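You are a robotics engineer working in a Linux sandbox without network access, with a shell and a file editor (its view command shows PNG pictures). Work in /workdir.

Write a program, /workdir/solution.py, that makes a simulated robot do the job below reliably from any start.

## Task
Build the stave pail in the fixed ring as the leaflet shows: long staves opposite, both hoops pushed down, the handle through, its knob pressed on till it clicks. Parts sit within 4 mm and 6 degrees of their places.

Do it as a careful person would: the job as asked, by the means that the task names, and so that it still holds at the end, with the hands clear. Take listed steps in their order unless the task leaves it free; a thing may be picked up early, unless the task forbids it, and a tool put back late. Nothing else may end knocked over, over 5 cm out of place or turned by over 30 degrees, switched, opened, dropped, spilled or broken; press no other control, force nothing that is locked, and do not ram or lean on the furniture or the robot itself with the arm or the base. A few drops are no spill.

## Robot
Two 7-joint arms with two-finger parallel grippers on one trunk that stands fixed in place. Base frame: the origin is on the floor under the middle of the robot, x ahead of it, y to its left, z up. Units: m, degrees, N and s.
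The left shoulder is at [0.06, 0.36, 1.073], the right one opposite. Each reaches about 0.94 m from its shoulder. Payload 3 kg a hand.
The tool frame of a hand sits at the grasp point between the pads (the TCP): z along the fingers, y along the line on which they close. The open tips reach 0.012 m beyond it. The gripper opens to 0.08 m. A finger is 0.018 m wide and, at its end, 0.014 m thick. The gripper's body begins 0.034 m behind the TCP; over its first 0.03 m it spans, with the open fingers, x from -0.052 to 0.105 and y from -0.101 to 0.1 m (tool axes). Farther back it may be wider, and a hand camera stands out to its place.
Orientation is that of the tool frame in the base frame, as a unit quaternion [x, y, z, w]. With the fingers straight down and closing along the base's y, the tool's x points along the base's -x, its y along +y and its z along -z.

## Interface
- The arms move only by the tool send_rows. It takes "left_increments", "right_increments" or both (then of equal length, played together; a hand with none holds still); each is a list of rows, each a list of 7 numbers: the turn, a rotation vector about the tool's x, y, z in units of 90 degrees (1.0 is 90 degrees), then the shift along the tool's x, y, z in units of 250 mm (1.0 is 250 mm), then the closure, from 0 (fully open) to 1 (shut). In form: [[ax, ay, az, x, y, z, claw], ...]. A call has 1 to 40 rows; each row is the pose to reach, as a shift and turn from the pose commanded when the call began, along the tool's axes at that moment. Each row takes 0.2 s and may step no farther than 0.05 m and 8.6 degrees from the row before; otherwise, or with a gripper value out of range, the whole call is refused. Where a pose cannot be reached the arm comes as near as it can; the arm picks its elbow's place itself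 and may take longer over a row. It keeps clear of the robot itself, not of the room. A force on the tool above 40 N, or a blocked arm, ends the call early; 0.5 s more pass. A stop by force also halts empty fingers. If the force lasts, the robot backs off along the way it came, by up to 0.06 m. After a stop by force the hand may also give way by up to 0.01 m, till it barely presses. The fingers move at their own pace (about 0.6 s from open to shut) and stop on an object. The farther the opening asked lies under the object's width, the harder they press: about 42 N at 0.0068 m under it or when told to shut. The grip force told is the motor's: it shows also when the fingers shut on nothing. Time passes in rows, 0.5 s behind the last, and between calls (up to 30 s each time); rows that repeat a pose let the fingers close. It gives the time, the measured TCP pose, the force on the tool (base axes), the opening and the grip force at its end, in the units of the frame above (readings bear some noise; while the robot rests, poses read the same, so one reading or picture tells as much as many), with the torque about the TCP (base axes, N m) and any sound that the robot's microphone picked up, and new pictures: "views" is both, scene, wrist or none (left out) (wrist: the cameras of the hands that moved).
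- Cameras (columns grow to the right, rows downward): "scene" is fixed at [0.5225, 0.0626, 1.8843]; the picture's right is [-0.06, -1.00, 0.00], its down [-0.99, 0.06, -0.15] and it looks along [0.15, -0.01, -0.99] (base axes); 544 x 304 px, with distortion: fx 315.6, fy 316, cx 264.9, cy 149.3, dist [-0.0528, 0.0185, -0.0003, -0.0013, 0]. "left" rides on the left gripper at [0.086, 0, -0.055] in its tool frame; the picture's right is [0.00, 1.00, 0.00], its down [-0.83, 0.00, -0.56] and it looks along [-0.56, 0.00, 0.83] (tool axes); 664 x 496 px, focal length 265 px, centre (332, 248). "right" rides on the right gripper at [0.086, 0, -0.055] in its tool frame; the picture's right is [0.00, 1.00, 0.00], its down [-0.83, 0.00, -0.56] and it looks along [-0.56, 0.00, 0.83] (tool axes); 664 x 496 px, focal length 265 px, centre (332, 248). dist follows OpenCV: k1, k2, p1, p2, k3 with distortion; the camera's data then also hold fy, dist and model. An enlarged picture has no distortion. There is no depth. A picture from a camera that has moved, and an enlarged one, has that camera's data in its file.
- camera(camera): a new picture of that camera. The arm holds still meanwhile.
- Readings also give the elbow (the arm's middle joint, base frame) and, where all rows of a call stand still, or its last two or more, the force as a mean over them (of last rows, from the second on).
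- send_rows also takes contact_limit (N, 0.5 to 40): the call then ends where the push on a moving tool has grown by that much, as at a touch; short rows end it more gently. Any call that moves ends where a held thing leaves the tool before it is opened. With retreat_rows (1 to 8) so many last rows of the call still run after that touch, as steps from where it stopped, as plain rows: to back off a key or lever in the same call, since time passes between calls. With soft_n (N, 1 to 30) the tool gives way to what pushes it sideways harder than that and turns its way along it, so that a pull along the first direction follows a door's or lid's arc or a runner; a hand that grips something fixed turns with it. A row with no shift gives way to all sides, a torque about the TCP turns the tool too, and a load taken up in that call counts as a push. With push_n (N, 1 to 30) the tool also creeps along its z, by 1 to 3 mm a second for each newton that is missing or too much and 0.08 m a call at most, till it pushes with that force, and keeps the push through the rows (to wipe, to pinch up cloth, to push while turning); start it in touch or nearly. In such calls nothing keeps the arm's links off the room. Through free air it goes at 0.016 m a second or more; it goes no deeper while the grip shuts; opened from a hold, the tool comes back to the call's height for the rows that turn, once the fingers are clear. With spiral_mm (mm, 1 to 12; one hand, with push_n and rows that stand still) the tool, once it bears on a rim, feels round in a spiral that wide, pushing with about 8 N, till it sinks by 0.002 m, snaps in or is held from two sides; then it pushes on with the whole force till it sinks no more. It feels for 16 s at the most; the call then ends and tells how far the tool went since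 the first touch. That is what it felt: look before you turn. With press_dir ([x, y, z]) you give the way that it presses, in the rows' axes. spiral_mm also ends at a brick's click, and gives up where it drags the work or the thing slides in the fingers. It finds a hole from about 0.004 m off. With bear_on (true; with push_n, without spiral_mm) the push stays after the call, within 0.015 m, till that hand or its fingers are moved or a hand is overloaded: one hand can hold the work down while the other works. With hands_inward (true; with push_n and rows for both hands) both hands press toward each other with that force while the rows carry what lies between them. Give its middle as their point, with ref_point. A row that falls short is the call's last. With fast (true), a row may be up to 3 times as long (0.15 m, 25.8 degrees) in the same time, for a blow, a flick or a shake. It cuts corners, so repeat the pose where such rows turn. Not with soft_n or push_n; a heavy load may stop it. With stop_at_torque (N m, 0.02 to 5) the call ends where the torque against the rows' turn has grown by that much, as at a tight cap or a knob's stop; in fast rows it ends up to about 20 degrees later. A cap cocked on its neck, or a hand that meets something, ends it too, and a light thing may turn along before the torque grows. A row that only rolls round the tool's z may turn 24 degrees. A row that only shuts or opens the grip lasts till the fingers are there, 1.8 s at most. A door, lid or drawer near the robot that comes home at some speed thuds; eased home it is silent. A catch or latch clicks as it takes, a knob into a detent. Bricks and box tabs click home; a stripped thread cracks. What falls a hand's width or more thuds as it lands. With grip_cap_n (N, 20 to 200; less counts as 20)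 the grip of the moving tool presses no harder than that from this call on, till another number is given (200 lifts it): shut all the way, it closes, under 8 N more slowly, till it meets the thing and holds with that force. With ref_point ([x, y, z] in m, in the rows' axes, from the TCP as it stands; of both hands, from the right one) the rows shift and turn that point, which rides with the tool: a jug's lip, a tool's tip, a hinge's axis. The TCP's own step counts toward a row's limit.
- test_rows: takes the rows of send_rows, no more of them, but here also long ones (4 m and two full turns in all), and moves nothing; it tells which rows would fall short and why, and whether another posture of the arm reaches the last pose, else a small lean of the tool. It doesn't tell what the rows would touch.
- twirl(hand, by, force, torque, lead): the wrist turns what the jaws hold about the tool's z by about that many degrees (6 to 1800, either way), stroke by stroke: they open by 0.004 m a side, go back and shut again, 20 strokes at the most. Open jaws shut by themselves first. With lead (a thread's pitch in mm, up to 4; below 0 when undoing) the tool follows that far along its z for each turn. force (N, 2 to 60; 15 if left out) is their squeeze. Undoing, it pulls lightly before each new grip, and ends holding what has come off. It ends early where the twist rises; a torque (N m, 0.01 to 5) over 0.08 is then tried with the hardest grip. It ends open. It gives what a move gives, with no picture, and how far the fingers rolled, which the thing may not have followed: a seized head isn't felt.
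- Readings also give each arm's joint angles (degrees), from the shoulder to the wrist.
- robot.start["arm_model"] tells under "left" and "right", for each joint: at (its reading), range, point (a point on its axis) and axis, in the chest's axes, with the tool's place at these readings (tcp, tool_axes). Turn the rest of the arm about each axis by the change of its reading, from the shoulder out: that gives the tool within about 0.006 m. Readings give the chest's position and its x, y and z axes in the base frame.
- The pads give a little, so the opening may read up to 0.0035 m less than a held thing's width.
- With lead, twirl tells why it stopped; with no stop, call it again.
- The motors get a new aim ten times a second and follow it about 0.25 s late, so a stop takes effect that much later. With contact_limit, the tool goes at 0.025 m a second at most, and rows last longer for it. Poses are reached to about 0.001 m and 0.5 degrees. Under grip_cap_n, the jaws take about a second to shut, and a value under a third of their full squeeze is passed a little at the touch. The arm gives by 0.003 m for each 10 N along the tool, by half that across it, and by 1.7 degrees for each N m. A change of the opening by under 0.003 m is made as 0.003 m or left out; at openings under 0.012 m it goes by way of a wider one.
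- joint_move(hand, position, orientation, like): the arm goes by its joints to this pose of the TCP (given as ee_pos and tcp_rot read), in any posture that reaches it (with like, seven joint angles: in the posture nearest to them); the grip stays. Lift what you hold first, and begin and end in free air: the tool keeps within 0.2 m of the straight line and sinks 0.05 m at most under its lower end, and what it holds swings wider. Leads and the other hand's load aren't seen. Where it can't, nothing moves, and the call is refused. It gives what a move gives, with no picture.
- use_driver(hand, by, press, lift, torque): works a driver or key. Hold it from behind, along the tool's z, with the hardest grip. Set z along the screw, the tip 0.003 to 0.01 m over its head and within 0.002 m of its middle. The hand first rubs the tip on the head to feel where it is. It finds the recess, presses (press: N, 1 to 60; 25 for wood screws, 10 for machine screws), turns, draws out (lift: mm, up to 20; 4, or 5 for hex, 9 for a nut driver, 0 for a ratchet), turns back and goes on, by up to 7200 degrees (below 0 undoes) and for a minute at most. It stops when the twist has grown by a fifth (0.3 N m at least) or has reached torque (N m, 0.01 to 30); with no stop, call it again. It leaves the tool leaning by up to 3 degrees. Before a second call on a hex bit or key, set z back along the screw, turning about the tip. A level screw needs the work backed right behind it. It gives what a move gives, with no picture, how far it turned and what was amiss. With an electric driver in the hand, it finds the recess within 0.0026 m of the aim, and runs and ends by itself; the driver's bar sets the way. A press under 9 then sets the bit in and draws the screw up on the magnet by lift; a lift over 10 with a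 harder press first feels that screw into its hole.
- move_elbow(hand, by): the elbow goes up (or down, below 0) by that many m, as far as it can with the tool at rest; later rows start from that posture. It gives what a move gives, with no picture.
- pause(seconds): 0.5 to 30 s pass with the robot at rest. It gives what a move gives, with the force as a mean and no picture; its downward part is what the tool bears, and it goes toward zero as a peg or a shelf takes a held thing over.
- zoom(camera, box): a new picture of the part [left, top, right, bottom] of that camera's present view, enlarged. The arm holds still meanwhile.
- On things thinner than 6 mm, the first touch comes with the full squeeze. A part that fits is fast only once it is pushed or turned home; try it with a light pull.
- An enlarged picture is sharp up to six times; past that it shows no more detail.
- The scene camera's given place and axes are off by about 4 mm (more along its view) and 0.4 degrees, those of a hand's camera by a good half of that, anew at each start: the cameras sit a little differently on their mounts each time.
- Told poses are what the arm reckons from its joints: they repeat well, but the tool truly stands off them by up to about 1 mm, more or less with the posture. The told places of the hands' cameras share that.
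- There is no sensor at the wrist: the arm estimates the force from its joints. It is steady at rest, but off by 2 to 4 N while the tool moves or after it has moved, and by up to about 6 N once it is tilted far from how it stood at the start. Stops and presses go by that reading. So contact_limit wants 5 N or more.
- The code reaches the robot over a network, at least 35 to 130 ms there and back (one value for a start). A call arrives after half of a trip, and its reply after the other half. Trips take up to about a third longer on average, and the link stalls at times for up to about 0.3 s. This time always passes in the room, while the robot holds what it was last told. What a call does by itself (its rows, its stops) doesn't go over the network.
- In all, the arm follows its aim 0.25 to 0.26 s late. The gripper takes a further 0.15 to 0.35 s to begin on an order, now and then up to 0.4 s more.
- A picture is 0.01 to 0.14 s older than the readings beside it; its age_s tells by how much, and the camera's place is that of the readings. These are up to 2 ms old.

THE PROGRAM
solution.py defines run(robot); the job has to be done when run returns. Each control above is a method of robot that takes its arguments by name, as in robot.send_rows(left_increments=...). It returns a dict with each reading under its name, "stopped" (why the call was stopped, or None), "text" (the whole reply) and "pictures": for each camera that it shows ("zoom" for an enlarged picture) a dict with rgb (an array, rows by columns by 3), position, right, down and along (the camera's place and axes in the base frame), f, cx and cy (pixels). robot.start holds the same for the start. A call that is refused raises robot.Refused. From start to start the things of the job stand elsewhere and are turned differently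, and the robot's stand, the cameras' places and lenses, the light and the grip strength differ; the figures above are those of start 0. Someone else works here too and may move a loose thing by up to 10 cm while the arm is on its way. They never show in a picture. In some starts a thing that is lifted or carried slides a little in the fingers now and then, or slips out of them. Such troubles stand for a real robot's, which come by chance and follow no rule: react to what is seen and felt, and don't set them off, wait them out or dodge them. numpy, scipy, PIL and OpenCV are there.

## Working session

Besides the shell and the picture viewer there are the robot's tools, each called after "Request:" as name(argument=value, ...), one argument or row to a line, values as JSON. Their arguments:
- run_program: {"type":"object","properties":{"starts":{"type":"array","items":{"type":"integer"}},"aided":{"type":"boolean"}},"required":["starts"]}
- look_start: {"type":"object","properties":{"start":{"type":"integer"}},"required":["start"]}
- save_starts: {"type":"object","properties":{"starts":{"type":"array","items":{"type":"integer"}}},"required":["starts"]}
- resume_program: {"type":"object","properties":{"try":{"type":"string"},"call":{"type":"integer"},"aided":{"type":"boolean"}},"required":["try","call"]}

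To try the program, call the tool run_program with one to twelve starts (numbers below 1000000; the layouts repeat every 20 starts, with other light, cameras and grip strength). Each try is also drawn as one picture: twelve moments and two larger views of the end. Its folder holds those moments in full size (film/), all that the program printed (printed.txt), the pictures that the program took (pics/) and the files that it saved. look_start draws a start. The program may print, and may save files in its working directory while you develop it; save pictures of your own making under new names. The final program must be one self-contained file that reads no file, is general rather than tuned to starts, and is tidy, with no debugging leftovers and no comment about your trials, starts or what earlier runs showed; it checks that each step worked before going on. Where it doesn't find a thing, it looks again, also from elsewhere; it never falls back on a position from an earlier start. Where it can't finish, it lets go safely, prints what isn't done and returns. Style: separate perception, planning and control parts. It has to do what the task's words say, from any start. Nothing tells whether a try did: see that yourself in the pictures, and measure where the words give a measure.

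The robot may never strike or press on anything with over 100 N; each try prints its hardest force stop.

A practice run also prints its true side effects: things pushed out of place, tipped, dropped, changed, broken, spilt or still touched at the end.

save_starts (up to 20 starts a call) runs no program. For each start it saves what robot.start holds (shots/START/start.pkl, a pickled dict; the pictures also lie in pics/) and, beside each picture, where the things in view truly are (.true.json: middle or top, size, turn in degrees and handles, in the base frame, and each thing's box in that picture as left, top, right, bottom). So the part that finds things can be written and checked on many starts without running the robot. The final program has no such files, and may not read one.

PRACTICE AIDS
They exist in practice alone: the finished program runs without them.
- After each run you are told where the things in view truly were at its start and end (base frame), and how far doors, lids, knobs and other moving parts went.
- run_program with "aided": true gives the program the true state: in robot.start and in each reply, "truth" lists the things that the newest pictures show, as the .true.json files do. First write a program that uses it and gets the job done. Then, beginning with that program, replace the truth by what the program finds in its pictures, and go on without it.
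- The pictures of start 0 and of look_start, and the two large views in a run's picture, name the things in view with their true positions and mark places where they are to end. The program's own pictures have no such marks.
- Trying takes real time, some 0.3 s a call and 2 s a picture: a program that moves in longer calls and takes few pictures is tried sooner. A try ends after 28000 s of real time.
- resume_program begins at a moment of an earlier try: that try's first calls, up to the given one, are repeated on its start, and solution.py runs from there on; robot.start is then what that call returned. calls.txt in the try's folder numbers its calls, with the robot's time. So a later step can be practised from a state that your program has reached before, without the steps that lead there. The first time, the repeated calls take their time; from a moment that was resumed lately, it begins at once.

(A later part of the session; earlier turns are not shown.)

```bash
cd /workdir; cat dev/src/41_staves.py dev/src/42_loose.py dev/src/60_control.py
```

```text
# ======================================================================================
# Planning: grips on the staves, and their ways into the ring
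# ======================================================================================

GROOVE_AIM, GROOVE_PLAY = 0.0008, 0.0015
FACE_OPENING, EDGE_OPENING, LET_GO_OPENING, NUDGE_OPENING = 0.028, 0.072, 0.018, 0.024
LOOSE_EDGE_OPENING = 0.052


def face_grip(side, slant=0.0, offset=0.0, depth=0.012):
    """The tool in a short stave's frame, with the pads on its faces and the tips so deep."""
    height = SHORT_HEIGHT - depth + FINGERTIP
    return pose([mid_wall(height), offset, height], frame(turn(STAVE_OUT, slant) @ -STAVE_UP, side * STAVE_OUT))


def edge_grip(side, slant):
    """The tool in a long stave's frame, with the pads on its edges beside the hole."""
    return pose([mid_wall(HOLE_HEIGHT) + 0.001, 0, HOLE_HEIGHT + 0.003],
                frame(turn(Y, slant) @ -STAVE_UP, side * Y))


def shortfall(values, wanted):
    return np.maximum(wanted - np.asarray(values), 0)


class Surroundings:
    """The bodies round a stave's place, for measuring the gaps to them point by point.

    A stave that comes down straight wedges its neighbours back to their own places, so its
    gaps are measured to those.
    """

    def __init__(self, bodies, place):
        middles = [(body, inward(place, body.middle)) for body in bodies]
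        neighbours = [Body(body.shape, place @ pose(axes=turn(Z, np.sign(middle[1]) * STAVE_SPAN)))
                      for body, middle in middles if np.linalg.norm((middle - SHORT_STAVE.middle)[:2]) < 0.06]
        self.neighbours = [(body, body.cloud) for body in neighbours]
        cloud = np.concatenate([np.zeros((0, 3)), *(body.cloud for body in bodies)])
        self.tops = cloud[cloud[:, 2] > place[2, 3] + LEDGES[1]]

    def hand_gaps(self, tool, opening):
        return hand_distance(tool, opening, self.tops)

    def gaps(self, stave):
        own = stave.cloud
        return np.concatenate([[1.0], *(np.r_[body.distance(own), stave.distance(cloud)]
                                        for body, cloud in self.neighbours)])


@dataclass
class Seating:
    """A way to bring a stave home: the grip, and how the stave stands when it is let go."""
    cost: float
    grip: np.ndarray
    lean: float = 0.0
    sway: float = 0.0
    rise: float = 0.002


def strain(kinematics, tool):
    """How far a pose is from being reached with ease, as a length."""
    return (shortfall(kinematics.spare(tool), 0.005)
            + 0.0003 * shortfall(kinematics.twist_room(tool), 3.0))


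def plan_long_seating(kinematics, source, place, racked, seated):
    """The least slanted grip that reaches both the stave in the rack and its place."""
    def seating(side, slant):
        grip = edge_grip(side, slant)
        cost = 1e-4 * slant
        for end, surroundings in ((source, racked), (place, seated)):
            tools = np.array([shifted(end, rise * Z) @ grip for rise in (0, 0.06)])
            way_in = [backed(tools[0], distance) for distance in np.arange(0, 0.1, 0.02)]
            cost += (shortfall(kinematics.spare(tools), 0.012).sum() + 10 * strain(kinematics, tools).sum()
                     + 0.02 * shortfall(kinematics.ease(tools), 0).sum()
                     + shortfall(kinematics.gaps(way_in, EDGE_OPENING, surroundings.tops), 0.018).sum())
        return Seating(cost, grip)

    return min((seating(side, slant) for side in (-1, 1) for slant in range(0, 80, 2)),
               key=lambda option: option.cost)


def plan_short_seating(kinematics, source, place, seated):
    """The grip, and the least lean at letting go, that keep the hand clear and within reach."""
    def unpack(side, values):
        lean, sway, slant, offset, rise, depth = values
        return Seating(0.0, face_grip(side, slant, offset / 1000, depth / 1000), lean, sway, rise / 1000)

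    def faults(values, side):
        plan = unpack(side, values)
        stave = Body(SHORT_STAVE, leaning(place, plan.lean, plan.sway, plan.rise * Z))
        tool = stave.pose @ plan.grip
        return np.r_[500 * shortfall(seated.hand_gaps(tool, LET_GO_OPENING), 0.007),
                     1000 * shortfall(seated.gaps(stave), 0.0002),
                     10000 * strain(kinematics, tool),
                     10000 * strain(kinematics, shifted(source, 0.06 * Z) @ plan.grip),
                     (values - [0, 0, 0, 0, 3, 13]) * [0.35, 0.5, 0.07, 0.1, 0.2, 0.6]]

    options = []
    for side, lean, slant in itertools.product((-1, 1), (0, -8), (-15, 0, 15)):
        start = np.array([lean, 0, slant, 0, 6.0, 12.0])
        if np.linalg.norm(faults(start, side)) < 300:
            result = least_squares(faults, start, args=(side,), max_nfev=30, x_scale=[1, 1, 3, 3, 2, 2],
                                   bounds=([-12, -8, -30, -12, 3, 10], [5, 8, 30, 12, 9, 13]))
            options.append(unpack(side, result.x))
            options[-1].cost = result.cost
    return min(options, key=lambda option: option.cost, default=Seating(math.inf, np.eye(4)))


def plan_descent(router, load, place, plan, seated):
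    """The held stave's poses from free air down to where it is let go."""
    grip = inverse(load.pose)

    def stave_at(values, rise):
        out, aside, lean, sway = values
        return Body(load.shape, leaning(place, lean, sway, (out / 1000, aside / 1000, rise)))

    def faults(values, rise, below):
        stave = stave_at(values, rise)
        tool = stave.pose @ grip
        wanted = np.interp(rise, [0.012, 0.03, 0.06], [0.0002, 0.002, 0.005])
        in_groove = np.interp(rise, [0.016, 0.03], [20, 0.03])
        aim = np.interp(rise, [0.003, 0.01], [0, 1000 * GROOVE_AIM])
        return np.r_[500 * shortfall(seated.hand_gaps(tool, LET_GO_OPENING), 0.007),
                     np.interp(rise, [0.01, 0.03], [1000, 400]) * shortfall(seated.gaps(stave), wanted),
                     10000 * strain(router.kinematics, tool),
                     (values - below) * [0.15, 0.15, 0.25, 0.25],
                     (values[:2] - [aim, 0]) * in_groove, 0.05 * values[2:]]

    values, staves = np.array([0, 0, plan.lean, plan.sway]), []
    for rise in np.r_[np.arange(plan.rise, 0.036, 0.008), np.arange(0.045, 0.26, 0.015)]:
        values = least_squares(faults, values, args=(rise, values), max_nfev=25, x_scale=[2, 2, 1, 1]).x
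        stave = stave_at(values, rise)
        tool = stave.pose @ grip
        askew = rise < BOTTOM_THICKNESS and np.abs(values[2:] - [plan.lean, plan.sway]).max() > 3
        if (askew or router.kinematics.spare(tool) < 0.002 or seated.gaps(stave).min() < -0.002
                or seated.hand_gaps(tool, LET_GO_OPENING).min(initial=1.0) < -0.0005):
            break
        staves.append(stave.pose)
        if rise > 0.04 and router.relief.clears(shifted(tool, -0.003 * Z), router.cloud):
            return staves[::-1]
    raise Trouble("as it is held, there is no way down to the stave's place")


def plan_nudge(kinematics, stave, place, axes, seated):
    """The cost of the tool pose at which a fingertip has pushed a leaning stave upright, and that pose.

    The fingers straddle the stave's top, with the tool's axes near to the given ones.
    """
    way = -np.sign(stance(stave, place)[0])
    side = -way * np.sign(axes[:, 1] @ place[:3, 0])
    height = 2 * stave.shape.middle[2] - 0.007
    radius = inner_radius(height) - 0.002 if way > 0 else outer_radius(height) + 0.002

    def tool_at(values):
        turned = rotation(np.radians(values[:3])) @ axes
        corners = np.array([[x, side * NUDGE_OPENING / 2, FINGERTIP] for x in (-0.009, 0.009)]) @ turned.T
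        foremost = abs((corners[0] - corners[1]) @ place[:3, 0]) / 2
        return pose(outward(place, [radius - way * foremost, values[3] / 1000, height]) - corners.mean(axis=0),
                    turned)

    def faults(values):
        tool = tool_at(values)
        return 1000 * np.r_[0.4 * shortfall(seated.hand_gaps(tool, NUDGE_OPENING), 0.007),
                            10 * strain(kinematics, tool), values * [7e-5, 7e-5, 7e-5, 1e-4]]

    best = min((least_squares(faults, [0, 0, yaw, 0], max_nfev=25, bounds=([-23, -23, -26, -12], [23, 23, 26, 12]))
                for yaw in (-17, 0, 17)), key=lambda result: result.cost)
    return best.cost, tool_at(best.x)


# ======================================================================================
# Planning: fingertip touches, and grips on the hoops, the handle and the knob
# ======================================================================================

HOOP_OPENING, ROUND_OPENING = 0.024, 0.04
GUARD_GAP, GUARD_PUSH = 0.009, 0.0035


@dataclass
class Option:
    """A pose to choose from, and what speaks against it."""
    cost: float
    pose: np.ndarray


def awkwardness(kinematics, tools, opening, obstacles):
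    """How hard a row of poses is to reach and how near the hand comes to obstacles, as a length."""
    tools = np.array(tools)
    return (shortfall(kinematics.spare(tools), 0.015).sum() + 10 * strain(kinematics, tools).sum()
            + 0.02 * shortfall(kinematics.ease(tools), 0.5).sum()
            + 10 * np.linalg.norm(shortfall(kinematics.gaps(tools, opening, obstacles), 0.015) ** 2))


def finger_corners(tool, opening):
    return outward(tool, np.concatenate([grid(*box.T) for box in finger_boxes(opening)]))


def plan_guard(kinematics, stave, place, obstacles):
    """Two poses of the shut fingertips: just off a long stave's inner face, and on it once it is upright."""
    tips = finger_corners(np.eye(4), 0.0)
    tips = tips[tips[:, 2] > 0]
    upright, present = outward(place, LONG_STAVE.cloud), stave.cloud
    obstacles = obstacles[np.linalg.norm(obstacles - outward(place, LONG_HEIGHT * Z), axis=1) < 0.35]
    options = []
    for height, bearing, dip, roll in itertools.product((0.14, 0.178), range(-70, 71, 10), range(30, 61, 5),
                                                        range(0, 360, 15)):
        axes = turn(Z, bearing) @ turn(Y, 90 + dip) @ turn(Z, roll)
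        spot = np.array([inner_radius(height), 0, height])
        touch = place @ pose(spot - max(tips @ axes.T, key=lambda tip: tip @ STAVE_OUT), axes)
        tipped = max(spot[0] - inward(place, outward(stave.pose, spot))[0], 0)
        aloof = shifted(touch, -(GUARD_GAP + tipped) * place[:3, 0])
        tools = np.array([touch, aloof, backed(aloof, 0.03), backed(aloof, 0.06)])
        if (kinematics.ease(tools).min() > 0.3 and kinematics.spare(tools).min() > 0.006
                and hand_distance(touch, 0.0, upright).min() > -0.0005
                and hand_distance(aloof, 0.0, present).min() > GUARD_GAP / 2):
            far = upright[np.linalg.norm(upright - outward(place, spot), axis=1) > 0.04]
            gap = kinematics.gaps(tools, 0.0, np.concatenate([obstacles, far])).min()
            if gap > 0.005:
                options.append(Option(1e-5 * abs(bearing) - min(gap, 0.025), np.array([aloof, touch])))
    return min(options, key=lambda option: option.cost, default=Option(math.inf, None))


def plan_bottom_touch(kinematics, place, obstacles):
    """The pose at which the shut fingertips rest on the bottom, beside an empty place."""
    tips = finger_corners(np.eye(4), 0.0)
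    options = []
    for inset, bearing, tilt, roll in itertools.product((0.008, 0.03, 0.07), range(-180, 180, 15),
                                                        range(0, 61, 10), range(0, 360, 90)):
        axes = turn(Z, bearing) @ turn(Y, tilt) @ DOWN @ turn(Z, roll)
        spot = np.array([BOTTOM_APOTHEM - inset, 0, BOTTOM_THICKNESS]) - FINGERTIP * axes[:, 2]
        spot[2] = BOTTOM_THICKNESS - (tips @ axes.T)[:, 2].min()
        tool = place @ pose(spot, axes)
        tools = np.array([tool, backed(tool, 0.04), backed(tool, 0.08)])
        if kinematics.ease(tools).min() > 0.3 and outward(tool, PALM_BOXES.reshape(-1, 3))[:, 2].min() > place[2, 3]:
            gap = kinematics.gaps(tools, 0.0, obstacles).min()
            if gap > 0.003:
                options.append(Option(5e-5 * tilt - min(gap, 0.015), tool))
    return min(options, key=lambda option: option.cost, default=Option(math.inf, None))


def hoop_grips(hoop):
    """Tool poses with the pads on the hoop's wall."""
    shape = hoop.shape
    for bearing, side, slant in itertools.product(range(0, 360, 10), (-1, 1), range(-24, 25, 6)):
        radial = turn(Z, bearing) @ X
        axes = frame(turn(radial, slant) @ -Z, side * radial)
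        tips = shape.wall_radius * radial + 0.4 * shape.height * Z
        yield Option(3e-4 * abs(slant), hoop.pose @ pose(tips - FINGERTIP * axes[:, 2], axes))


def round_grips(body, table_height):
    """Tool poses with the pads on the knob or on the handle's head, and none ahead of its front."""
    front, best_slant = (ROD_LENGTH, 45) if body.shape is HANDLE else (0.001, 0)
    axis = body.pose[:3, 2]
    bearings = range(0, 360, 10) if axis[2] > 0.7 else (azimuth(axis) - 90, azimuth(axis) + 90)
    hand = hand_cloud(ROUND_OPENING)
    for bearing, slant in itertools.product(bearings, range(-50, 51, 5)):
        across = turn(Z, bearing) @ X
        tool = pose(outward(body.pose, (front + 0.008) * Z), frame(turn(across, slant) @ -Z, across))
        ahead = front + 0.002 - inward(body.pose, finger_corners(tool, ROUND_OPENING))[:, 2].min()
        tool = shifted(tool, max(ahead, 0) * axis)
        sunk = table_height + 0.003 - outward(tool, hand)[:, 2].min()
        if tool[:3, 2] @ axis < 0.05 and sunk < 0.008:
            facing_away = body.shape is HANDLE and tool[2, 0] < 0
            yield Option(2e-4 * abs(abs(slant) - best_slant) + 0.01 * facing_away,
                         shifted(tool, max(sunk, 0) * Z))


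def plan_transfer(kinematics, body, grips, goals, opening, obstacles, covered):
    """The grip, in the body's frame, that suits it both where it rests and at one of its goals."""
    def at_source(grip):
        tips = finger_corners(grip.pose, opening)
        tips = tips[tips[:, 2] < tips[:, 2].min() + 0.012] * [1, 1, 0] + body.middle * Z
        return (grip.cost + 0.02 * covered(tips)
                + awkwardness(kinematics, [grip.pose, shifted(grip.pose, 0.06 * Z)], opening, obstacles))

    grips = [grip for grip in grips if kinematics.spare(grip.pose) > 0.003]
    options = []
    for cost, grip in sorted(((at_source(grip), grip) for grip in grips), key=lambda item: item[0])[:12]:
        own = inverse(body.pose) @ grip.pose
        options.append(Option(cost + plan_goal(kinematics, grip.pose, own, goals, opening, obstacles).cost, own))
    if not options:
        raise Trouble("it lies out of reach")
    return min(options, key=lambda option: option.cost).pose


def plan_goal(kinematics, tool, grip, goals, opening, obstacles):
    """The easiest goal for a body that the tool holds. A goal is a row of poses, by which the body arrives."""
    twist = kinematics.wrist_angles(tool)[0]

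    def cost(tools):
        camera_below = max(-tools[-1][2, 0], 0)
        return (1e-5 * abs(kinematics.wrist_angles(tools[0])[0] - twist) + 0.005 * camera_below
                + awkwardness(kinematics, tools, opening, obstacles))

    return min((Option(cost(goal @ grip), goal) for goal in goals if kinematics.spare(goal @ grip).min() > 0),
               key=lambda option: option.cost, default=Option(math.inf, None))


def centre_of_tops(staves, pail):
    """The pail's frame, shifted to the middle of the circle on which the short staves end."""
    top = [outer_radius(SHORT_HEIGHT), 0, SHORT_HEIGHT]
    tops = inward(pail, [outward(stave.pose, top) for stave in staves])[:, :2]
    a, b, _ = np.linalg.lstsq(np.column_stack([2 * tops, np.ones(len(tops))]), dot(tops, tops), rcond=None)[0]
    return pail @ pose((a, b, 0))


def hoop_goals(shape, centre):
    """A hoop's poses above the long staves, and round the tops of the short ones."""
    heights = (LONG_HEIGHT + 0.025, SHORT_HEIGHT - 0.4 * shape.height + 0.005)
    return np.array([[centre @ pose(height * Z, turn(Z, yaw)) for height in heights]
                     for yaw in range(0, 360, 10)])


def rolled_goals(origin, axis, run_up):
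    """Poses with their z along an axis, first drawn back along it and then at the origin, in every roll."""
    level = frame(axis, np.cross(axis, Z))
    return np.array([[pose(origin + back * axis, level @ turn(Z, roll)) for back in (run_up, 0)]
                     for roll in range(-180, 180, 10)])


def plan_hoop_push(kinematics, shape, pail, bearings, obstacles):
    """The pose at which the shut fingertips touch the rim of a hoop that is all the way down.

    The first of the bearings round the pail is the one most wanted.
    """
    top = shape.ledge + shape.height
    wall = outer_radius(top, LEDGES.index(shape.ledge) + 1) + 0.0015
    overhang = shape.wall_radius + 0.0011 - wall
    above = obstacles[inward(pail, obstacles)[:, 2] > top + 0.02]
    options = []
    for bearing, side, tilt in itertools.product(bearings, (-1, 1), range(10, 46, 5)):
        axes = frame(turn(Y, tilt) @ -Z, side * Y)
        edge = np.array([wall, 0, top + overhang * math.tan(math.radians(tilt))])
        tips = edge + 0.009 * (turn(Y, tilt) @ X)
        tool = pail @ pose(axes=turn(Z, bearing)) @ pose(tips - FINGERTIP * axes[:, 2], axes)
        if kinematics.spare(tool) > 0.005 and hand_distance(tool, 0.0, above).min() > 0.0035:
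            options.append(Option(1e-4 * (abs(bearing - bearings[0]) + tilt)
                                  + awkwardness(kinematics, [tool, backed(tool, 0.04)], 0.0, above), tool))
    if not options:
        raise Trouble("the hoop cannot be reached with a fingertip")
    return min(options, key=lambda option: option.cost).pose


# ======================================================================================
# Control: one arm with its gripper and camera
# ======================================================================================

class Arm:
    """Drives one arm. `load` is the body that it holds, posed in the tool frame, and `source` is
    the tool's pose when it took that body.

    `bias` and `correction` make up for the errors in the told poses of the arm and its camera.
    """

    def __init__(self, robot, name):
        self.robot, self.name = robot, name
        start = robot.start
        chest = pose(start["chest position"], np.array(start["chest axes"]).T)
        self.kinematics = Kinematics(start["arm_model"][name], chest)
        picture = start["pictures"][name]
        self.mount = inverse(self.kinematics.first_tool) @ camera_pose(picture)
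        self.focal, self.centre = picture["f"], np.array([picture["cx"], picture["cy"]])
        self.picture_size = np.array(picture["rgb"].shape[1::-1])
        self.bias, self.correction = np.zeros(3), np.eye(4)
        self.load = self.source = None
        self.opening = FULL_OPENING
        self.read(start)

    def read(self, reply):
        name = self.name
        self.tool = pose(reply[f"{name}_ee_pos"] + self.bias,
                         Rotation.from_quat(reply[f"{name}_tcp_rot"]).as_matrix())
        self.width = reply[f"{name}_gripper_width"]
        self.joints = np.array(reply[f"{name}_joint angles"])

    @property
    def twist(self):
        return self.kinematics.twist_at(self.joints[6])

    @property
    def camera(self):
        return self.tool @ self.mount @ self.correction

    def cloud(self):
        """Points on the hand and on its load, in the tool frame."""
        hand = hand_cloud(max(self.opening, self.width))
        return np.concatenate([hand, self.load.cloud]) if self.load else hand

    def held(self):
        return Body(self.load.shape, self.tool @ self.load.pose)

    def holding(self, load_pose):
        """The tool pose that brings the load to a pose."""
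        return load_pose @ inverse(self.load.pose)

    def rows(self, poses):
        steps = [inverse(self.tool) @ goal for goal in poses]
        return [[*(Rotation.from_matrix(step[:3, :3]).as_rotvec() / (math.pi / 2)).tolist(),
                 *(step[:3, 3] / 0.25).tolist(), float(1 - self.opening / FULL_OPENING)]
                for step in steps]

    def _send(self, poses, **options):
        reply = self.robot.send_rows(**{f"{self.name}_increments": self.rows(poses)}, **options)
        self.read(reply)
        if "left the tool" in (reply["stopped"] or ""):
            self.load = None
            raise Slipped("it slipped out of the fingers")
        if "out of reach" in reply["text"] and apart(self.tool, poses[-1])[0] > 0.003:
            raise Trouble(f"the {self.name} arm fell short")
        return reply

    def _calls(self, poses):
        """Cuts a way into calls, each of which begins where the tool then stands."""
        while poses:
            distance, swing = apart(self.tool, poses[0])
            if distance > 0.048 or swing > 8.4:
                poses = line(self.tool, poses[0], 0.04) + poses[1:]
            count = next((k for k, goal in enumerate(poses) if k == 40 or apart(self.tool, goal)[1] > 150),
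                         len(poses))
            yield poses[:count]
            poses = poses[count:]

    def follow(self, poses, opening=None):
        """Goes through the poses, where nothing should be met."""
        if opening is not None:
            self.opening = opening
        for part in self._calls(list(poses)):
            stop = self._send(part)["stopped"]
            if stop:
                raise Trouble(f"the {self.name} arm was stopped: {stop}")

    def feel(self, poses, limit=7.0):
        """Goes through the poses till something is touched, and tells whether it was."""
        return any(self._send(part, contact_limit=limit)["stopped"] for part in self._calls(list(poses)))

    def move(self, goal, step=0.015, opening=None):
        self.follow(line(self.tool, goal, step), opening)

    def settle(self, goal):
        """Takes out what is left of the error after a longer move."""
        for _ in range(3):
            distance, swing = apart(self.tool, goal)
            if distance < 0.0003 and swing < 0.2:
                return
            self.follow(line(self.tool, goal, 0.015) + [goal])

    def grip(self, opening):
        """Works the fingers with the tool at rest."""
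        self.follow([self.tool] * 3, opening)

    def look(self, around=None):
        """A view from the hand's camera; enlarged, if there are points that it should frame."""
        if around is None:
            picture = self.robot.camera(camera=self.name)["pictures"][self.name]
        else:
            points = inward(self.camera, around)
            pixels = self.centre + self.focal * points[:, :2] / np.maximum(points[:, 2:], 0.02)
            low, high = pixels.min(axis=0), pixels.max(axis=0)
            share = np.clip(np.max((high - low + 16) / self.picture_size), 1 / 6, 1)
            size = share * self.picture_size
            corner = np.clip((low + high - size) / 2, 0, self.picture_size - size)
            box = np.rint(np.r_[corner, corner + size]).astype(int).tolist()
            picture = self.robot.zoom(camera=self.name, box=box)["pictures"]["zoom"]
        camera = shifted(camera_pose(picture), self.bias) @ self.correction
        return View(picture, camera, Body(finger_shape(self.width), self.tool))

    def calibrate(self, bias, correction):
        self.tool = shifted(self.tool, bias - self.bias)
        self.kinematics.shoulder = self.kinematics.shoulder + bias - self.bias
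        self.bias, self.correction = bias, correction

    def relax(self):
        """Brings an elbow that has wandered back up; the tool has to be in free air."""
        if abs(self.joints[2]) > 15:
            upright = self.joints * [0.5, 1, 0, 1, 0, 1, 1]
            self.read(self.robot.joint_move(
                hand=self.name, position=(self.tool[:3, 3] - self.bias).tolist(), like=upright.tolist(),
                orientation=Rotation.from_matrix(self.tool[:3, :3]).as_quat().tolist()))


def shift_together(robot, shifts):
    """Shifts both hands at once, each by its own small vector, and returns the robot's reply."""
    reply = robot.send_rows(**{f"{arm.name}_increments": arm.rows([shifted(arm.tool, shift)] * 2)
                               for arm, shift in shifts.items()})
    for arm in shifts:
        arm.read(reply)
    return reply
```

```bash
cd /workdir; cat dev/src/70_workshop.py; 
```

```text
# ======================================================================================
# The job: what is known of the table, and moves over it
# ======================================================================================

ATTEMPTS = 6
PARKING = np.array([0.5, 0.45, 1.05])


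class Workshop:
    """The two arms, and what has been seen of the table."""

    def __init__(self, robot):
        self.robot = robot
        self.left, self.right = self.arms = Arm(robot, "left"), Arm(robot, "right")
        self.floor = min(PARKING[2], *(arm.tool[2, 3] for arm in self.arms)) - 0.04
        self.tint = self.pail = self.rack = None
        self.base, self.racked, self.seated, self.fitted = [], [], [], []
        self.keep_out = np.zeros((0, 3))

    @property
    def table_height(self):
        return self.pail[2, 3] + RING_FOOT

    def bodies(self, *left_out):
        rack = [self.rack] if self.rack else []
        return all_but(self.base + rack + self.racked + self.seated + self.fitted, *left_out)

    def place_of(self, stave):
        """The place in the ring that the stave stands nearest to."""
        bearing = azimuth(inward(self.pail, stave.middle))
        return self.pail @ pose(axes=turn(Z, bearing - wrapped(bearing - 90, period=STAVE_SPAN)))

    def other(self, arm):
        return self.left if arm is self.right else self.right

    def obstacles(self, arm):
        """Points on all that the hand has to keep off."""
        other = self.other(arm)
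        return np.concatenate([self.keep_out, outward(other.tool, other.cloud()),
                               *(body.cloud for body in self.bodies())])

    def router(self, arm):
        clouds = [self.obstacles(arm)]
        if self.pail is not None:
            behind = grid(np.arange(0, 0.3, 0.008), span(0.9, 0.008), [0])
            clouds.append(self.pail[:3, 3] + 0.2 * X + behind + 2 * behind[:, :1] * Z)
        return Router(arm.kinematics, Relief(self.floor, np.concatenate(clouds)), arm.cloud())

    def travel(self, arm, goal, opening=None):
        """Takes the hand through free air to the goal."""
        if opening is not None and opening < arm.opening:
            arm.grip(opening)
        arm.opening = arm.opening if opening is None else opening
        self.get_clear(arm)
        arm.follow(self.router(arm).route(arm.tool, arm.twist, goal))
        arm.settle(goal)

    def get_clear(self, arm):
        """Draws a hand that stands among things up and back till it is in free air."""
        router = self.router(arm)
        if router.relief.clears(shifted(arm.tool, 0.003 * Z), router.cloud):
            return
        ways = [Z] if arm.load else [-arm.tool[:3, 2], unit(Z - arm.tool[:3, 2]), Z]
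        for distance, way in itertools.product(np.arange(0.01, 0.2, 0.01), ways):
            goal = shifted(arm.tool, distance * way)
            if router.relief.clears(goal, router.cloud) and arm.kinematics.spare(goal) > 0:
                arm.move(goal)
                return

    def hover_over(self, arm, goal, opening, way=None, least=0.035):
        """The nearest pose in free air from which the goal is reached in a straight line."""
        way = -goal[:3, 2] if way is None else way
        router = self.router(arm)
        for distance in np.arange(least, 0.2, 0.005):
            hover = shifted(goal, distance * way)
            if router.relief.clears(shifted(hover, -0.002 * Z), hand_cloud(opening)):
                return hover
        raise Trouble("there is no room for the hand")

    def park(self, arm):
        goal = pose(PARKING * [1, np.sign(arm.kinematics.shoulder[1]), 1], DOWN)
        if apart(arm.tool, goal)[0] > 0.01:
            self.travel(arm, goal)
            arm.relax()

    def view(self, arm, target, direction, distance, twist=None, around=None, level=None):
        """Looks at the target from as near to the wished viewpoint as the arm gets."""
        self.get_clear(arm)
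        if not arm.load:
            arm.opening = FULL_OPENING
        twist = arm.twist if twist is None else twist
        self.travel(arm, self.router(arm).viewpoint(arm.mount, target, direction, distance, twist, level))
        return arm.look(around)

    def views_of(self, arm, target, distance, leans, around=None):
        """Views from above, one after another for as long as they are wanted.

        Each leans so far toward the arm's shoulder and so far to the side. Those that the arm
        has no way to are left out.
        """
        home = unit((arm.kinematics.shoulder - target) * [1, 1, 0])
        for toward, aside in leans:
            with contextlib.suppress(NoWay):
                yield self.view(arm, target, Z + toward * home + aside * np.cross(Z, home), distance, 0, around)

    def wide_views(self, arm, target):
        return self.views_of(arm, target, 0.42, ((0.1, 0), (0.7, 0), (0.4, 0.4), (0.4, -0.4)))

    # ---------------------------------------------------------------- getting to know the table

    def survey(self):
        self.find_pail()
        self.floor = self.table_height + RACK_HEIGHT + 0.01
        self.keep_out = outward(self.rack.pose, grid(span(0.135, 0.01), span(0.135, 0.01), [0.21]))
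        for arm in self.arms:
            self.calibrate(arm)
        self.find_staves()
        self.floor, self.keep_out = self.table_height + RACK_HEIGHT, np.zeros((0, 3))

    def find_pail(self):
        self.park(self.right)
        middle = np.r_[WORK_AREA.mean(axis=0), TABLE_HEIGHTS.mean()]
        for view in self.wide_views(self.left, middle):
            self.tint = measure_table_tint(view)
            pail = find_pail(view, self.tint)
            if pail is not None:
                self.set_pail(pail)
                rack = find_rack(view, self.tint, pail)
                if rack:
                    self.rack = rack
                    return
        raise Trouble("the ring and the rack were not found")

    def set_pail(self, pail):
        self.pail = pail
        self.base = [Body(RING, pail), Body(BOTTOM, pail)]

    def calibrate(self, arm):
        """Measures the errors of the arm and its camera, by looking at the bottom from all round."""
        self.park(self.other(arm))
        target = outward(self.pail, BOTTOM_THICKNESS * Z)
        home = unit((arm.kinematics.shoulder - target) * [1, 1, 0])
        way = np.sign(arm.kinematics.twist_range.mean())
        side = way * np.cross(Z, home)
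        views = [self.view(arm, target, Z + lean, distance, way * twist, self.base[0].cloud)
                 for lean, distance, twist in (
                     (home, 0.4, 0), (0.3 * home - 0.4 * side, 0.25, -85), (0.1 * home, 0.19, 0),
                     (0.8 * home, 0.2, 0), (0.3 * home + 0.4 * side, 0.25, 85), (0.2 * home, 0.33, 170))]
        pail, correction = calibrate(views, self.pail)
        if arm is self.left:
            self.set_pail(upright_pail(pail))
        arm.calibrate(self.pail[:3, 3] - pail[:3, 3], correction)

    def find_staves(self):
        arm, views = self.right, []
        target = self.rack.middle + 0.11 * Z
        frame_points = np.concatenate([self.keep_out, self.rack.cloud])
        for lean, twist in ((0 * X, 150), (0.3 * Y, 60), (0 * X, -20), (-0.5 * X, 0), (-0.4 * Y, 70)):
            views.append(self.view(arm, target, Z + lean, 0.28, twist, frame_points))
            rack = find_rack(views[-1], self.tint, self.pail) if len(views) >= 3 else None
            if rack:
                try:
                    self.rack, self.racked = rack, find_racked_staves(views, rack)
                    return
                except Trouble as trouble:
                    print(f"{trouble}; looking again")
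        raise Trouble("the staves were not found")

    def locate(self, arm, shape):
        """Finds a loose part on the table, and makes sure of it from nearby. Returns the last view too."""
        variants = resting_poses(shape, self.table_height)
        target = self.pail[:3, 3] + 0.2 * unit(arm.kinematics.shoulder * Y) - 0.1 * X
        for wide in self.wide_views(arm, target):
            for rough in footprints(wide, self.tint, variants, 3, self.bodies()):
                around = padded(rough.cloud, 0.03 + 0.15 * shape.radius)
                views = list(self.views_of(arm, rough.middle, 0.16 + shape.radius, ((0.7, 0), (0.1, 0)), around))
                body = views and refind_resting(views, variants, rough.middle, 0.01, self.bodies())
                if body:
                    return body, views[-1]
        raise Trouble("it is nowhere to be seen")

    # ---------------------------------------------------------------- holding things

    def fetch(self, arm, shape, grips_on, goals, opening, widths):
        """Picks a loose part off the table, again and again if it has been moved or slips away."""
        for _ in range(ATTEMPTS):
            body, view = self.locate(arm, shape)
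            grip = plan_transfer(arm.kinematics, body, grips_on(body), goals, opening,
                                 self.obstacles(arm), clutter(view, self.tint))
            try:
                self.travel(arm, self.hover_over(arm, body.pose @ grip, opening, Z, 0.05), opening)
                body = refind_resting([arm.look(body.cloud)], [body], body.middle, 0.006, self.bodies())
                if not body:
                    raise Trouble("it is no longer where it lay")
                self.close_in(arm, body.pose @ grip, Z)
                self.take(arm, body, widths)
                self.check_load(arm)
                return
            except Trouble as trouble:
                print(f"Picking up a part: {trouble}")
                self.put_back(arm, opening)
        raise Trouble("it could not be picked up")

    def choose_goal(self, arm, goals, opening):
        """The row of poses, among the goals for the load, that the arm manages best."""
        goal = plan_goal(arm.kinematics, arm.tool, inverse(arm.load.pose), goals, opening, self.obstacles(arm))
        if goal.pose is None:
            raise Trouble("as it is held, its place is out of reach")
        return goal.pose

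    @staticmethod
    def close_in(arm, goal, way):
        """Brings the open fingers round a thing, coming from that way."""
        if arm.feel(chained(arm.tool, [shifted(goal, 0.025 * way), goal], 0.005), 9):
            raise Trouble("the fingers met something")

    def take(self, arm, body, widths):
        """Shuts the fingers on the body and lifts it."""
        arm.grip(0.0)
        if not widths[0] < arm.width < widths[1]:
            raise Trouble("the fingers did not close on it")
        arm.load, arm.source = Body(body.shape, inverse(arm.tool) @ body.pose), arm.tool
        arm.move(shifted(arm.tool, 0.06 * Z), 0.012)
        if arm.width < widths[0]:
            arm.load = None
            raise Slipped("it slipped out of the fingers")

    def check_load(self, arm, watchers=()):
        """Sees how the load lies in the hand by now, if it shows; also through other hands' cameras."""
        views = [hand.look(padded(arm.held().cloud, 0.005)) for hand in (arm, *watchers)]
        arm.load = refind_held(views, arm.tool, arm.load, self.bodies()) or arm.load

    def put_back(self, arm, opening):
        """Sets a load down where it was taken, and opens the fingers."""
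        if arm.load:
            self.travel(arm, shifted(arm.source, 0.06 * Z))
            arm.feel(line(arm.tool, shifted(arm.source, 0.001 * Z), 0.005))
        arm.grip(opening)
        arm.load = None

    def leave(self):
        """Sets down what the hands still hold, and takes them clear of the work."""
        for arm in self.arms[::-1]:
            try:
                if arm.load:
                    self.put_back(arm, min(arm.width + 0.018, FULL_OPENING))
                self.park(arm)
            except (Trouble, self.robot.Refused) as trouble:
                print(f"The {arm.name} hand could not be taken clear: {trouble}")
```

```bash
cd /workdir; cat dev/src/71_stavework.py dev/src/80_run.py
```

```text
# ======================================================================================
# The job: the staves
# ======================================================================================

class StaveWork:
    """Brings the staves from the rack into the ring."""

    # The leaflet's order: the long ones, the far four, the near four.
    LONG_PLACES = (-90, 90)
    SHORT_PLACES = (-54, -18, 18, 54, 234, 126, 198, 162)

    def __init__(self, shop):
        self.shop = shop
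        self.handover = None

    @staticmethod
    def distance(arm, body):
        return np.linalg.norm(body.middle - arm.kinematics.shoulder)

    def racked(self, shape):
        return [stave for stave in self.shop.racked if stave.shape is shape]

    def run(self):
        self.handover = min(self.racked(SHORT_STAVE), key=lambda stave: self.distance(self.shop.left, stave)).pose
        for places, choose in ((self.LONG_PLACES, self.choose_long), (self.SHORT_PLACES, self.choose_short)):
            for degrees in places:
                arm = self.seat(self.shop.pail @ pose(axes=turn(Z, degrees)), choose)
                self.inspect(arm, 0.0035)

    def choose_long(self, place, seated):
        shop = self.shop
        stave = min(self.racked(LONG_STAVE), key=lambda body: body.middle[1])
        racked = Surroundings(all_but(shop.racked, stave), stave.pose)
        plans = {arm: plan_long_seating(arm.kinematics, stave.pose, place, racked, seated) for arm in shop.arms}
        arm = min(plans, key=lambda arm: plans[arm].cost)
        return arm, stave, plans[arm]

    def choose_short(self, place, seated):
        """The right arm takes staves as they stand; the left reaches only the handover place."""
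        shop = self.shop
        stave = min(self.racked(SHORT_STAVE), key=lambda body: self.distance(shop.right, body))
        plan = plan_short_seating(shop.right.kinematics, stave.pose, place, seated)
        if plan.cost < 3:
            return shop.right, stave, plan
        other_plan = plan_short_seating(shop.left.kinematics, self.handover, place, seated)
        if other_plan.cost > plan.cost:
            return shop.right, stave, plan
        return shop.left, self.hand_over(), other_plan

    def hand_over(self):
        """The stave at the handover place, after bringing one there if need be."""
        shop = self.shop
        for stave in self.racked(SHORT_STAVE):
            if np.linalg.norm(stave.middle - outward(self.handover, SHORT_STAVE.middle)) < 0.02:
                return stave
        stave = max(self.racked(SHORT_STAVE), key=lambda body: self.distance(shop.right, body))
        self.fetch(shop.right, stave, face_grip(1, depth=0.016))
        return self.put_in_rack(shop.right, self.handover)

    def seat(self, place, choose):
        """Stands a stave at its place, taking it afresh if that fails. Returns the arm that did it."""
        shop = self.shop
        self.clear_groove(place)
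        seated = Surroundings(shop.seated, place)
        for _ in range(ATTEMPTS):
            arm, stave, plan = choose(place, seated)
            self.fetch(arm, stave, plan.grip)
            try:
                self.lower(arm, lambda: plan_descent(shop.router(arm), arm.load, place, plan, seated))
            except Slipped:
                raise
            except Trouble as trouble:
                print(f"Seating a stave: {trouble}")
                self.put_in_rack(arm, stave.pose)
                continue
            self.let_go(arm, place, seated)
            stave.pose = place
            shop.seated.append(stave)
            return arm
        raise Trouble("a stave could not be seated")

    def clear_groove(self, place):
        """Drags the loose bottom back with the fingertips if it has shifted over the place."""
        shop = self.shop
        for _ in range(3):
            shift = shop.base[1].pose[:3, 3] - shop.pail[:3, 3]
            if dot(shift, place[:3, 0]) < 0.0013:
                return
            obstacles = np.concatenate([body.cloud for body in shop.bodies(shop.base[1])])
            plans = {arm: plan_bottom_touch(arm.kinematics, place, obstacles) for arm in shop.arms}
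            arm = min(plans, key=lambda arm: plans[arm].cost)
            if plans[arm].pose is None:
                return
            print("The bottom has shifted; dragging it back")
            start = shifted(plans[arm].pose, 0.005 * Z)
            shop.park(shop.other(arm))
            shop.travel(arm, shop.hover_over(arm, start, 0.0), 0.0)
            shop.close_in(arm, start, -start[:3, 2])
            arm.feel(line(arm.tool, shifted(start, -0.008 * Z), 0.0015))
            pressed = shifted(arm.tool, -0.0015 * Z)
            dragged = shifted(pressed, -shift - 0.001 * unit(shift))
            arm.follow(chained(arm.tool, [pressed, dragged], 0.0005) + line(dragged, shifted(dragged, 0.006 * Z), 0.002))
            self.inspect(arm, 0.0035)

    # ---------------------------------------------------------------- out of the rack

    def fetch(self, arm, stave, grip):
        """Takes a stave out of the rack, again and again if it slips back."""
        self.shop.park(self.shop.other(arm))
        for _ in range(ATTEMPTS):
            try:
                self.pick(arm, stave, grip)
                return
            except Trouble as trouble:
                print(f"Taking a stave: {trouble}")
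                self.shop.put_back(arm, self.opening_for(stave.shape))
                self.shop.racked = [*all_but(self.shop.racked, stave), stave]
                self.look_for(arm, stave)
        raise Trouble("a stave could not be taken from the rack")

    @staticmethod
    def opening_for(shape):
        return EDGE_OPENING if shape is LONG_STAVE else FACE_OPENING

    def look_for(self, arm, stave):
        """Finds the stave again, anywhere along its row of the rack."""
        shop, views = self.shop, []
        around = np.concatenate([stave.cloud + reach * stave.pose[:3, 1] for reach in (-0.11, 0.11)])
        for view in shop.views_of(arm, stave.middle, 0.27, ((0.1, 0), (0.3, 0.4), (0.3, -0.4)), around):
            views.append(view)
            for reach in (0.015, 0.11):
                seen = refind_racked(views, stave.shape, stave.pose, shop.bodies(stave), reach)
                if seen and all(other.distance(seen.middle[None])[0] > 0.01 for other in all_but(shop.racked, stave)):
                    stave.pose = slid_to(stave, seen)
                    return
        raise Trouble("the stave is no longer in the rack")

    def pick(self, arm, stave, grip):
        shop, opening = self.shop, self.opening_for(stave.shape)
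        shop.travel(arm, shop.hover_over(arm, stave.pose @ grip, opening), opening)
        seen = refind_racked([arm.look(stave.cloud)], stave.shape, stave.pose, shop.bodies(stave), 0.012)
        if not seen:
            raise Trouble("it is not where it stood")
        stave.pose = slid_to(stave, seen)
        upright = stave.pose @ grip
        shop.close_in(arm, pose((seen.pose @ grip)[:3, 3], upright[:3, :3]), -upright[:3, 2])
        if abs(stance(seen, stave.pose)[0]) > 1.5:
            arm.move(upright, 0.004)
        shop.racked.remove(stave)
        shop.take(arm, stave, (0.038, 0.05) if stave.shape is LONG_STAVE else (0.007, 0.0125))

    def put_in_rack(self, arm, place):
        stave = Body(arm.load.shape, place)
        self.lower(arm, lambda: [leaning(place, 0, 0, (0.0005, 0, rise)) for rise in (0.06, 0.04, 0.002)])
        arm.grip(self.opening_for(stave.shape))
        arm.load = None
        self.shop.racked.append(stave)
        self.shop.get_clear(arm)
        return stave

    # ---------------------------------------------------------------- into a groove

    def lower(self, arm, plan_way):
        """Brings the held stave down a way of poses, and feels its tongue into the groove.

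        The way is planned anew after every look, as the stave may have slid in the fingers.
        If that fails, the hand goes back up as it came.
        """
        def legs(out=0.0):
            self.shop.check_load(arm, watchers)
            way = plan_way()
            low = max(k for k, stave in enumerate(way) if stave[2, 3] > way[-1][2, 3] + 0.028)
            tools = [arm.holding(shifted(stave, out * way[-1][:3, 0])) for stave in way]
            return tools[:low + 1], tools[low:]

        self.shop.travel(arm, arm.holding(plan_way()[0]))
        watchers = self.watch(arm)
        upper, _ = legs()
        arm.follow(chained(arm.tool, upper, 0.015))
        try:
            for out in (0, 0.0015, -0.0015, 0.003, -0.003):
                _, last = legs(out)
                arm.settle(last[0])
                arm.feel(chained(arm.tool, last[1:], 0.004))
                if arm.tool[2, 3] < last[-1][2, 3] + 0.0025:
                    return
                print(f"The stave stands {1000 * (arm.tool[2, 3] - last[-1][2, 3]):.0f} mm high; trying again")
                arm.move(last[0], 0.008)
            raise Trouble("its tongue does not find the groove")
        except Trouble:
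            arm.follow(chained(arm.tool, upper[::-1], 0.015))
            raise

    def watch(self, arm):
        """A hand sees its long stave only end on, so the other hand looks on. Returns the hands that do."""
        watcher, stave = self.shop.other(arm), arm.held()
        if stave.shape is LONG_STAVE:
            home = unit((watcher.kinematics.shoulder - stave.middle) * [1, 1, 0])
            with contextlib.suppress(NoWay):
                self.shop.view(watcher, stave.middle - 0.02 * Z, home + 0.6 * Z, 0.28, 0)
                return [watcher]
        return []

    def let_go(self, arm, place, seated):
        stave = arm.held()
        if stave.shape is LONG_STAVE:
            self.let_go_guarded(arm, place)
        elif stance(stave, place)[0] > -1.5:
            arm.grip(LET_GO_OPENING)
        else:
            _, upright = plan_nudge(arm.kinematics, stave, place, arm.tool[:3, :3], seated)
            arm.grip(LET_GO_OPENING)
            arm.follow(line(arm.tool, upright, 0.003, 2) + [upright], NUDGE_OPENING)
        arm.load = None
        arm.move(backed(arm.tool, 0.025), 0.008)

    def let_go_guarded(self, arm, place):
        """A long stave barely stands by itself; the other hand's fingertips keep it from tipping inward."""
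        shop, guard = self.shop, self.shop.other(arm)
        obstacles = [outward(arm.tool, hand_cloud(LOOSE_EDGE_OPENING)), *(body.cloud for body in shop.bodies())]
        plan = plan_guard(guard.kinematics, arm.held(), place, np.concatenate(obstacles))
        with contextlib.nullcontext() if plan.pose is None else self.propped(guard, *plan.pose):
            for opening in (arm.width - 0.003, arm.width + 0.0005, LOOSE_EDGE_OPENING):
                arm.grip(opening)
        arm.grip(EDGE_OPENING)

    @contextlib.contextmanager
    def propped(self, guard, aloof, touch):
        """Holds the fingertips just inside a long stave; then tips it outward and lets it come to rest slowly."""
        out = unit(touch[:3, 3] - aloof[:3, 3])
        hover = self.shop.hover_over(guard, aloof, 0.0)
        self.shop.travel(guard, hover, 0.0)
        guard.move(aloof, 0.01)
        guard.settle(aloof)
        guard.move(shifted(touch, -0.002 * out), 0.003)
        yield
        guard.move(shifted(touch, GUARD_PUSH * out), 0.001)
        guard.move(shifted(touch, -0.006 * out), 0.0004)
        guard.follow(chained(guard.tool, [aloof, hover], 0.008))

    # ---------------------------------------------------------------- standing straight

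    def inspect(self, arm, limit):
        """Sets upright the seated staves whose lean takes their middle farther than the limit from its place."""
        shop = self.shop
        for _ in range(ATTEMPTS):
            self.measure(arm, limit)
            errors = {stave: abs(math.radians(stance(stave, shop.place_of(stave))[0])) * stave.shape.middle[2]
                      for stave in shop.seated}
            stave = max(errors, key=errors.get)
            if errors[stave] < limit:
                return
            print("A stave leans; setting it upright")
            tipped = stave.shape is LONG_STAVE and stance(stave, shop.place_of(stave))[0] < 0
            arm = self.prop(stave) if tipped and not shop.fitted else self.straighten(stave)
        raise Trouble("a stave does not stay upright")

    def measure(self, arm, limit):
        """Sees how the seated staves stand; from several sides, if one seems farther off than the limit."""
        shop, views, seen = self.shop, [], [None]
        shop.park(shop.other(arm))
        places = [shop.place_of(stave) for stave in shop.seated]
        around = np.concatenate([body.cloud for body in shop.base + shop.seated])
        for view in shop.views_of(arm, outward(shop.pail, 0.09 * Z), 0.27, ((0.3, 0), (0.5, 0.5), (0.5, -0.5)), around):
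            views.append(view)
            seen = [refind_seated(views, stave, place, shop.bodies(stave)) for stave, place in zip(shop.seated, places)]
            if all(body and np.linalg.norm(inward(place, body.middle) - body.shape.middle) < limit
                   for body, place in zip(seen, places)):
                break
        if not all(body and stance(body, place)[2][2] < 0.009 for body, place in zip(seen, places)):
            raise Trouble("a stave does not stand in the groove")
        for stave, body, place in zip(shop.seated, seen, places):
            lean, sway, shift = stance(body, place)
            stave.pose = leaning(place, lean, sway, np.clip(shift, -GROOVE_PLAY, GROOVE_PLAY))
        shop.base[1].pose = refind_bottom(views, shop.pail, shop.seated + shop.fitted)

    def prop(self, stave):
        """Raises a long stave that has tipped inward. Returns the arm that did it."""
        shop, place = self.shop, self.shop.place_of(stave)
        obstacles = np.concatenate([body.cloud for body in shop.bodies(stave)])
        plans = {arm: plan_guard(arm.kinematics, stave, place, obstacles) for arm in shop.arms}
        arm = min(plans, key=lambda arm: plans[arm].cost)
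        if plans[arm].pose is None:
            return self.straighten(stave)
        shop.park(shop.other(arm))
        with self.propped(arm, *plans[arm].pose):
            stave.pose = place
        return arm

    def straighten(self, stave):
        """Sets a stave upright with the fingers astride its top. Returns the arm that did it."""
        shop, place = self.shop, self.shop.place_of(stave)
        seated = Surroundings(all_but(shop.seated + shop.fitted, stave), place)
        plans = [(*plan_nudge(arm.kinematics, stave, place, (place @ face_grip(side, slant))[:3, :3], seated), arm)
                 for arm, side, slant in itertools.product(shop.arms, (-1, 1), (-15, 15))]
        _, upright, arm = min(plans, key=lambda plan: plan[0])
        height = 2 * stave.shape.middle[2] - 0.007
        way = outward(stave.pose, [mid_wall(height), 0, height]) - outward(upright, FINGERTIP * Z)
        astride = shifted(upright, dot(way, place[:3, 0]) * place[:3, 0])
        shop.park(shop.other(arm))
        shop.travel(arm, shop.hover_over(arm, astride, NUDGE_OPENING), NUDGE_OPENING)
        shop.close_in(arm, astride, -astride[:3, 2])
        arm.follow(line(arm.tool, upright, 0.003) + [upright])
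        arm.move(backed(arm.tool, 0.025), 0.008)
        return arm


# ======================================================================================
# The job from start to end
# ======================================================================================

def steps_of(shop):
    """The steps in the leaflet's order, each with its name."""
    staves, handle = StaveWork(shop), HandleWork(shop)
    return [("finding the parts", shop.survey),
            ("standing the staves in the ring", staves.run),
            ("fitting the broad hoop", HoopWork(shop, BROAD_HOOP).run),
            ("fitting the narrow hoop", HoopWork(shop, NARROW_HOOP).run),
            ("setting the staves straight", lambda: staves.inspect(shop.right, 0.0025)),
            ("putting the handle through", handle.put_through),
            ("pressing the knob on", handle.fit_knob),
            ("checking the staves", lambda: staves.inspect(shop.left, 0.0025)),
            ("checking the handle", handle.check)]


def run(robot):
    shop = Workshop(robot)
    steps = steps_of(shop)
    try:
        while steps:
            steps[0][1]()
            steps.pop(0)
    except (Trouble, robot.Refused) as trouble:
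        print(f"Stopping: {trouble}. Not done: {', '.join(name for name, _ in steps)}.")
    else:
        print("The pail is built.")
    shop.leave()
```

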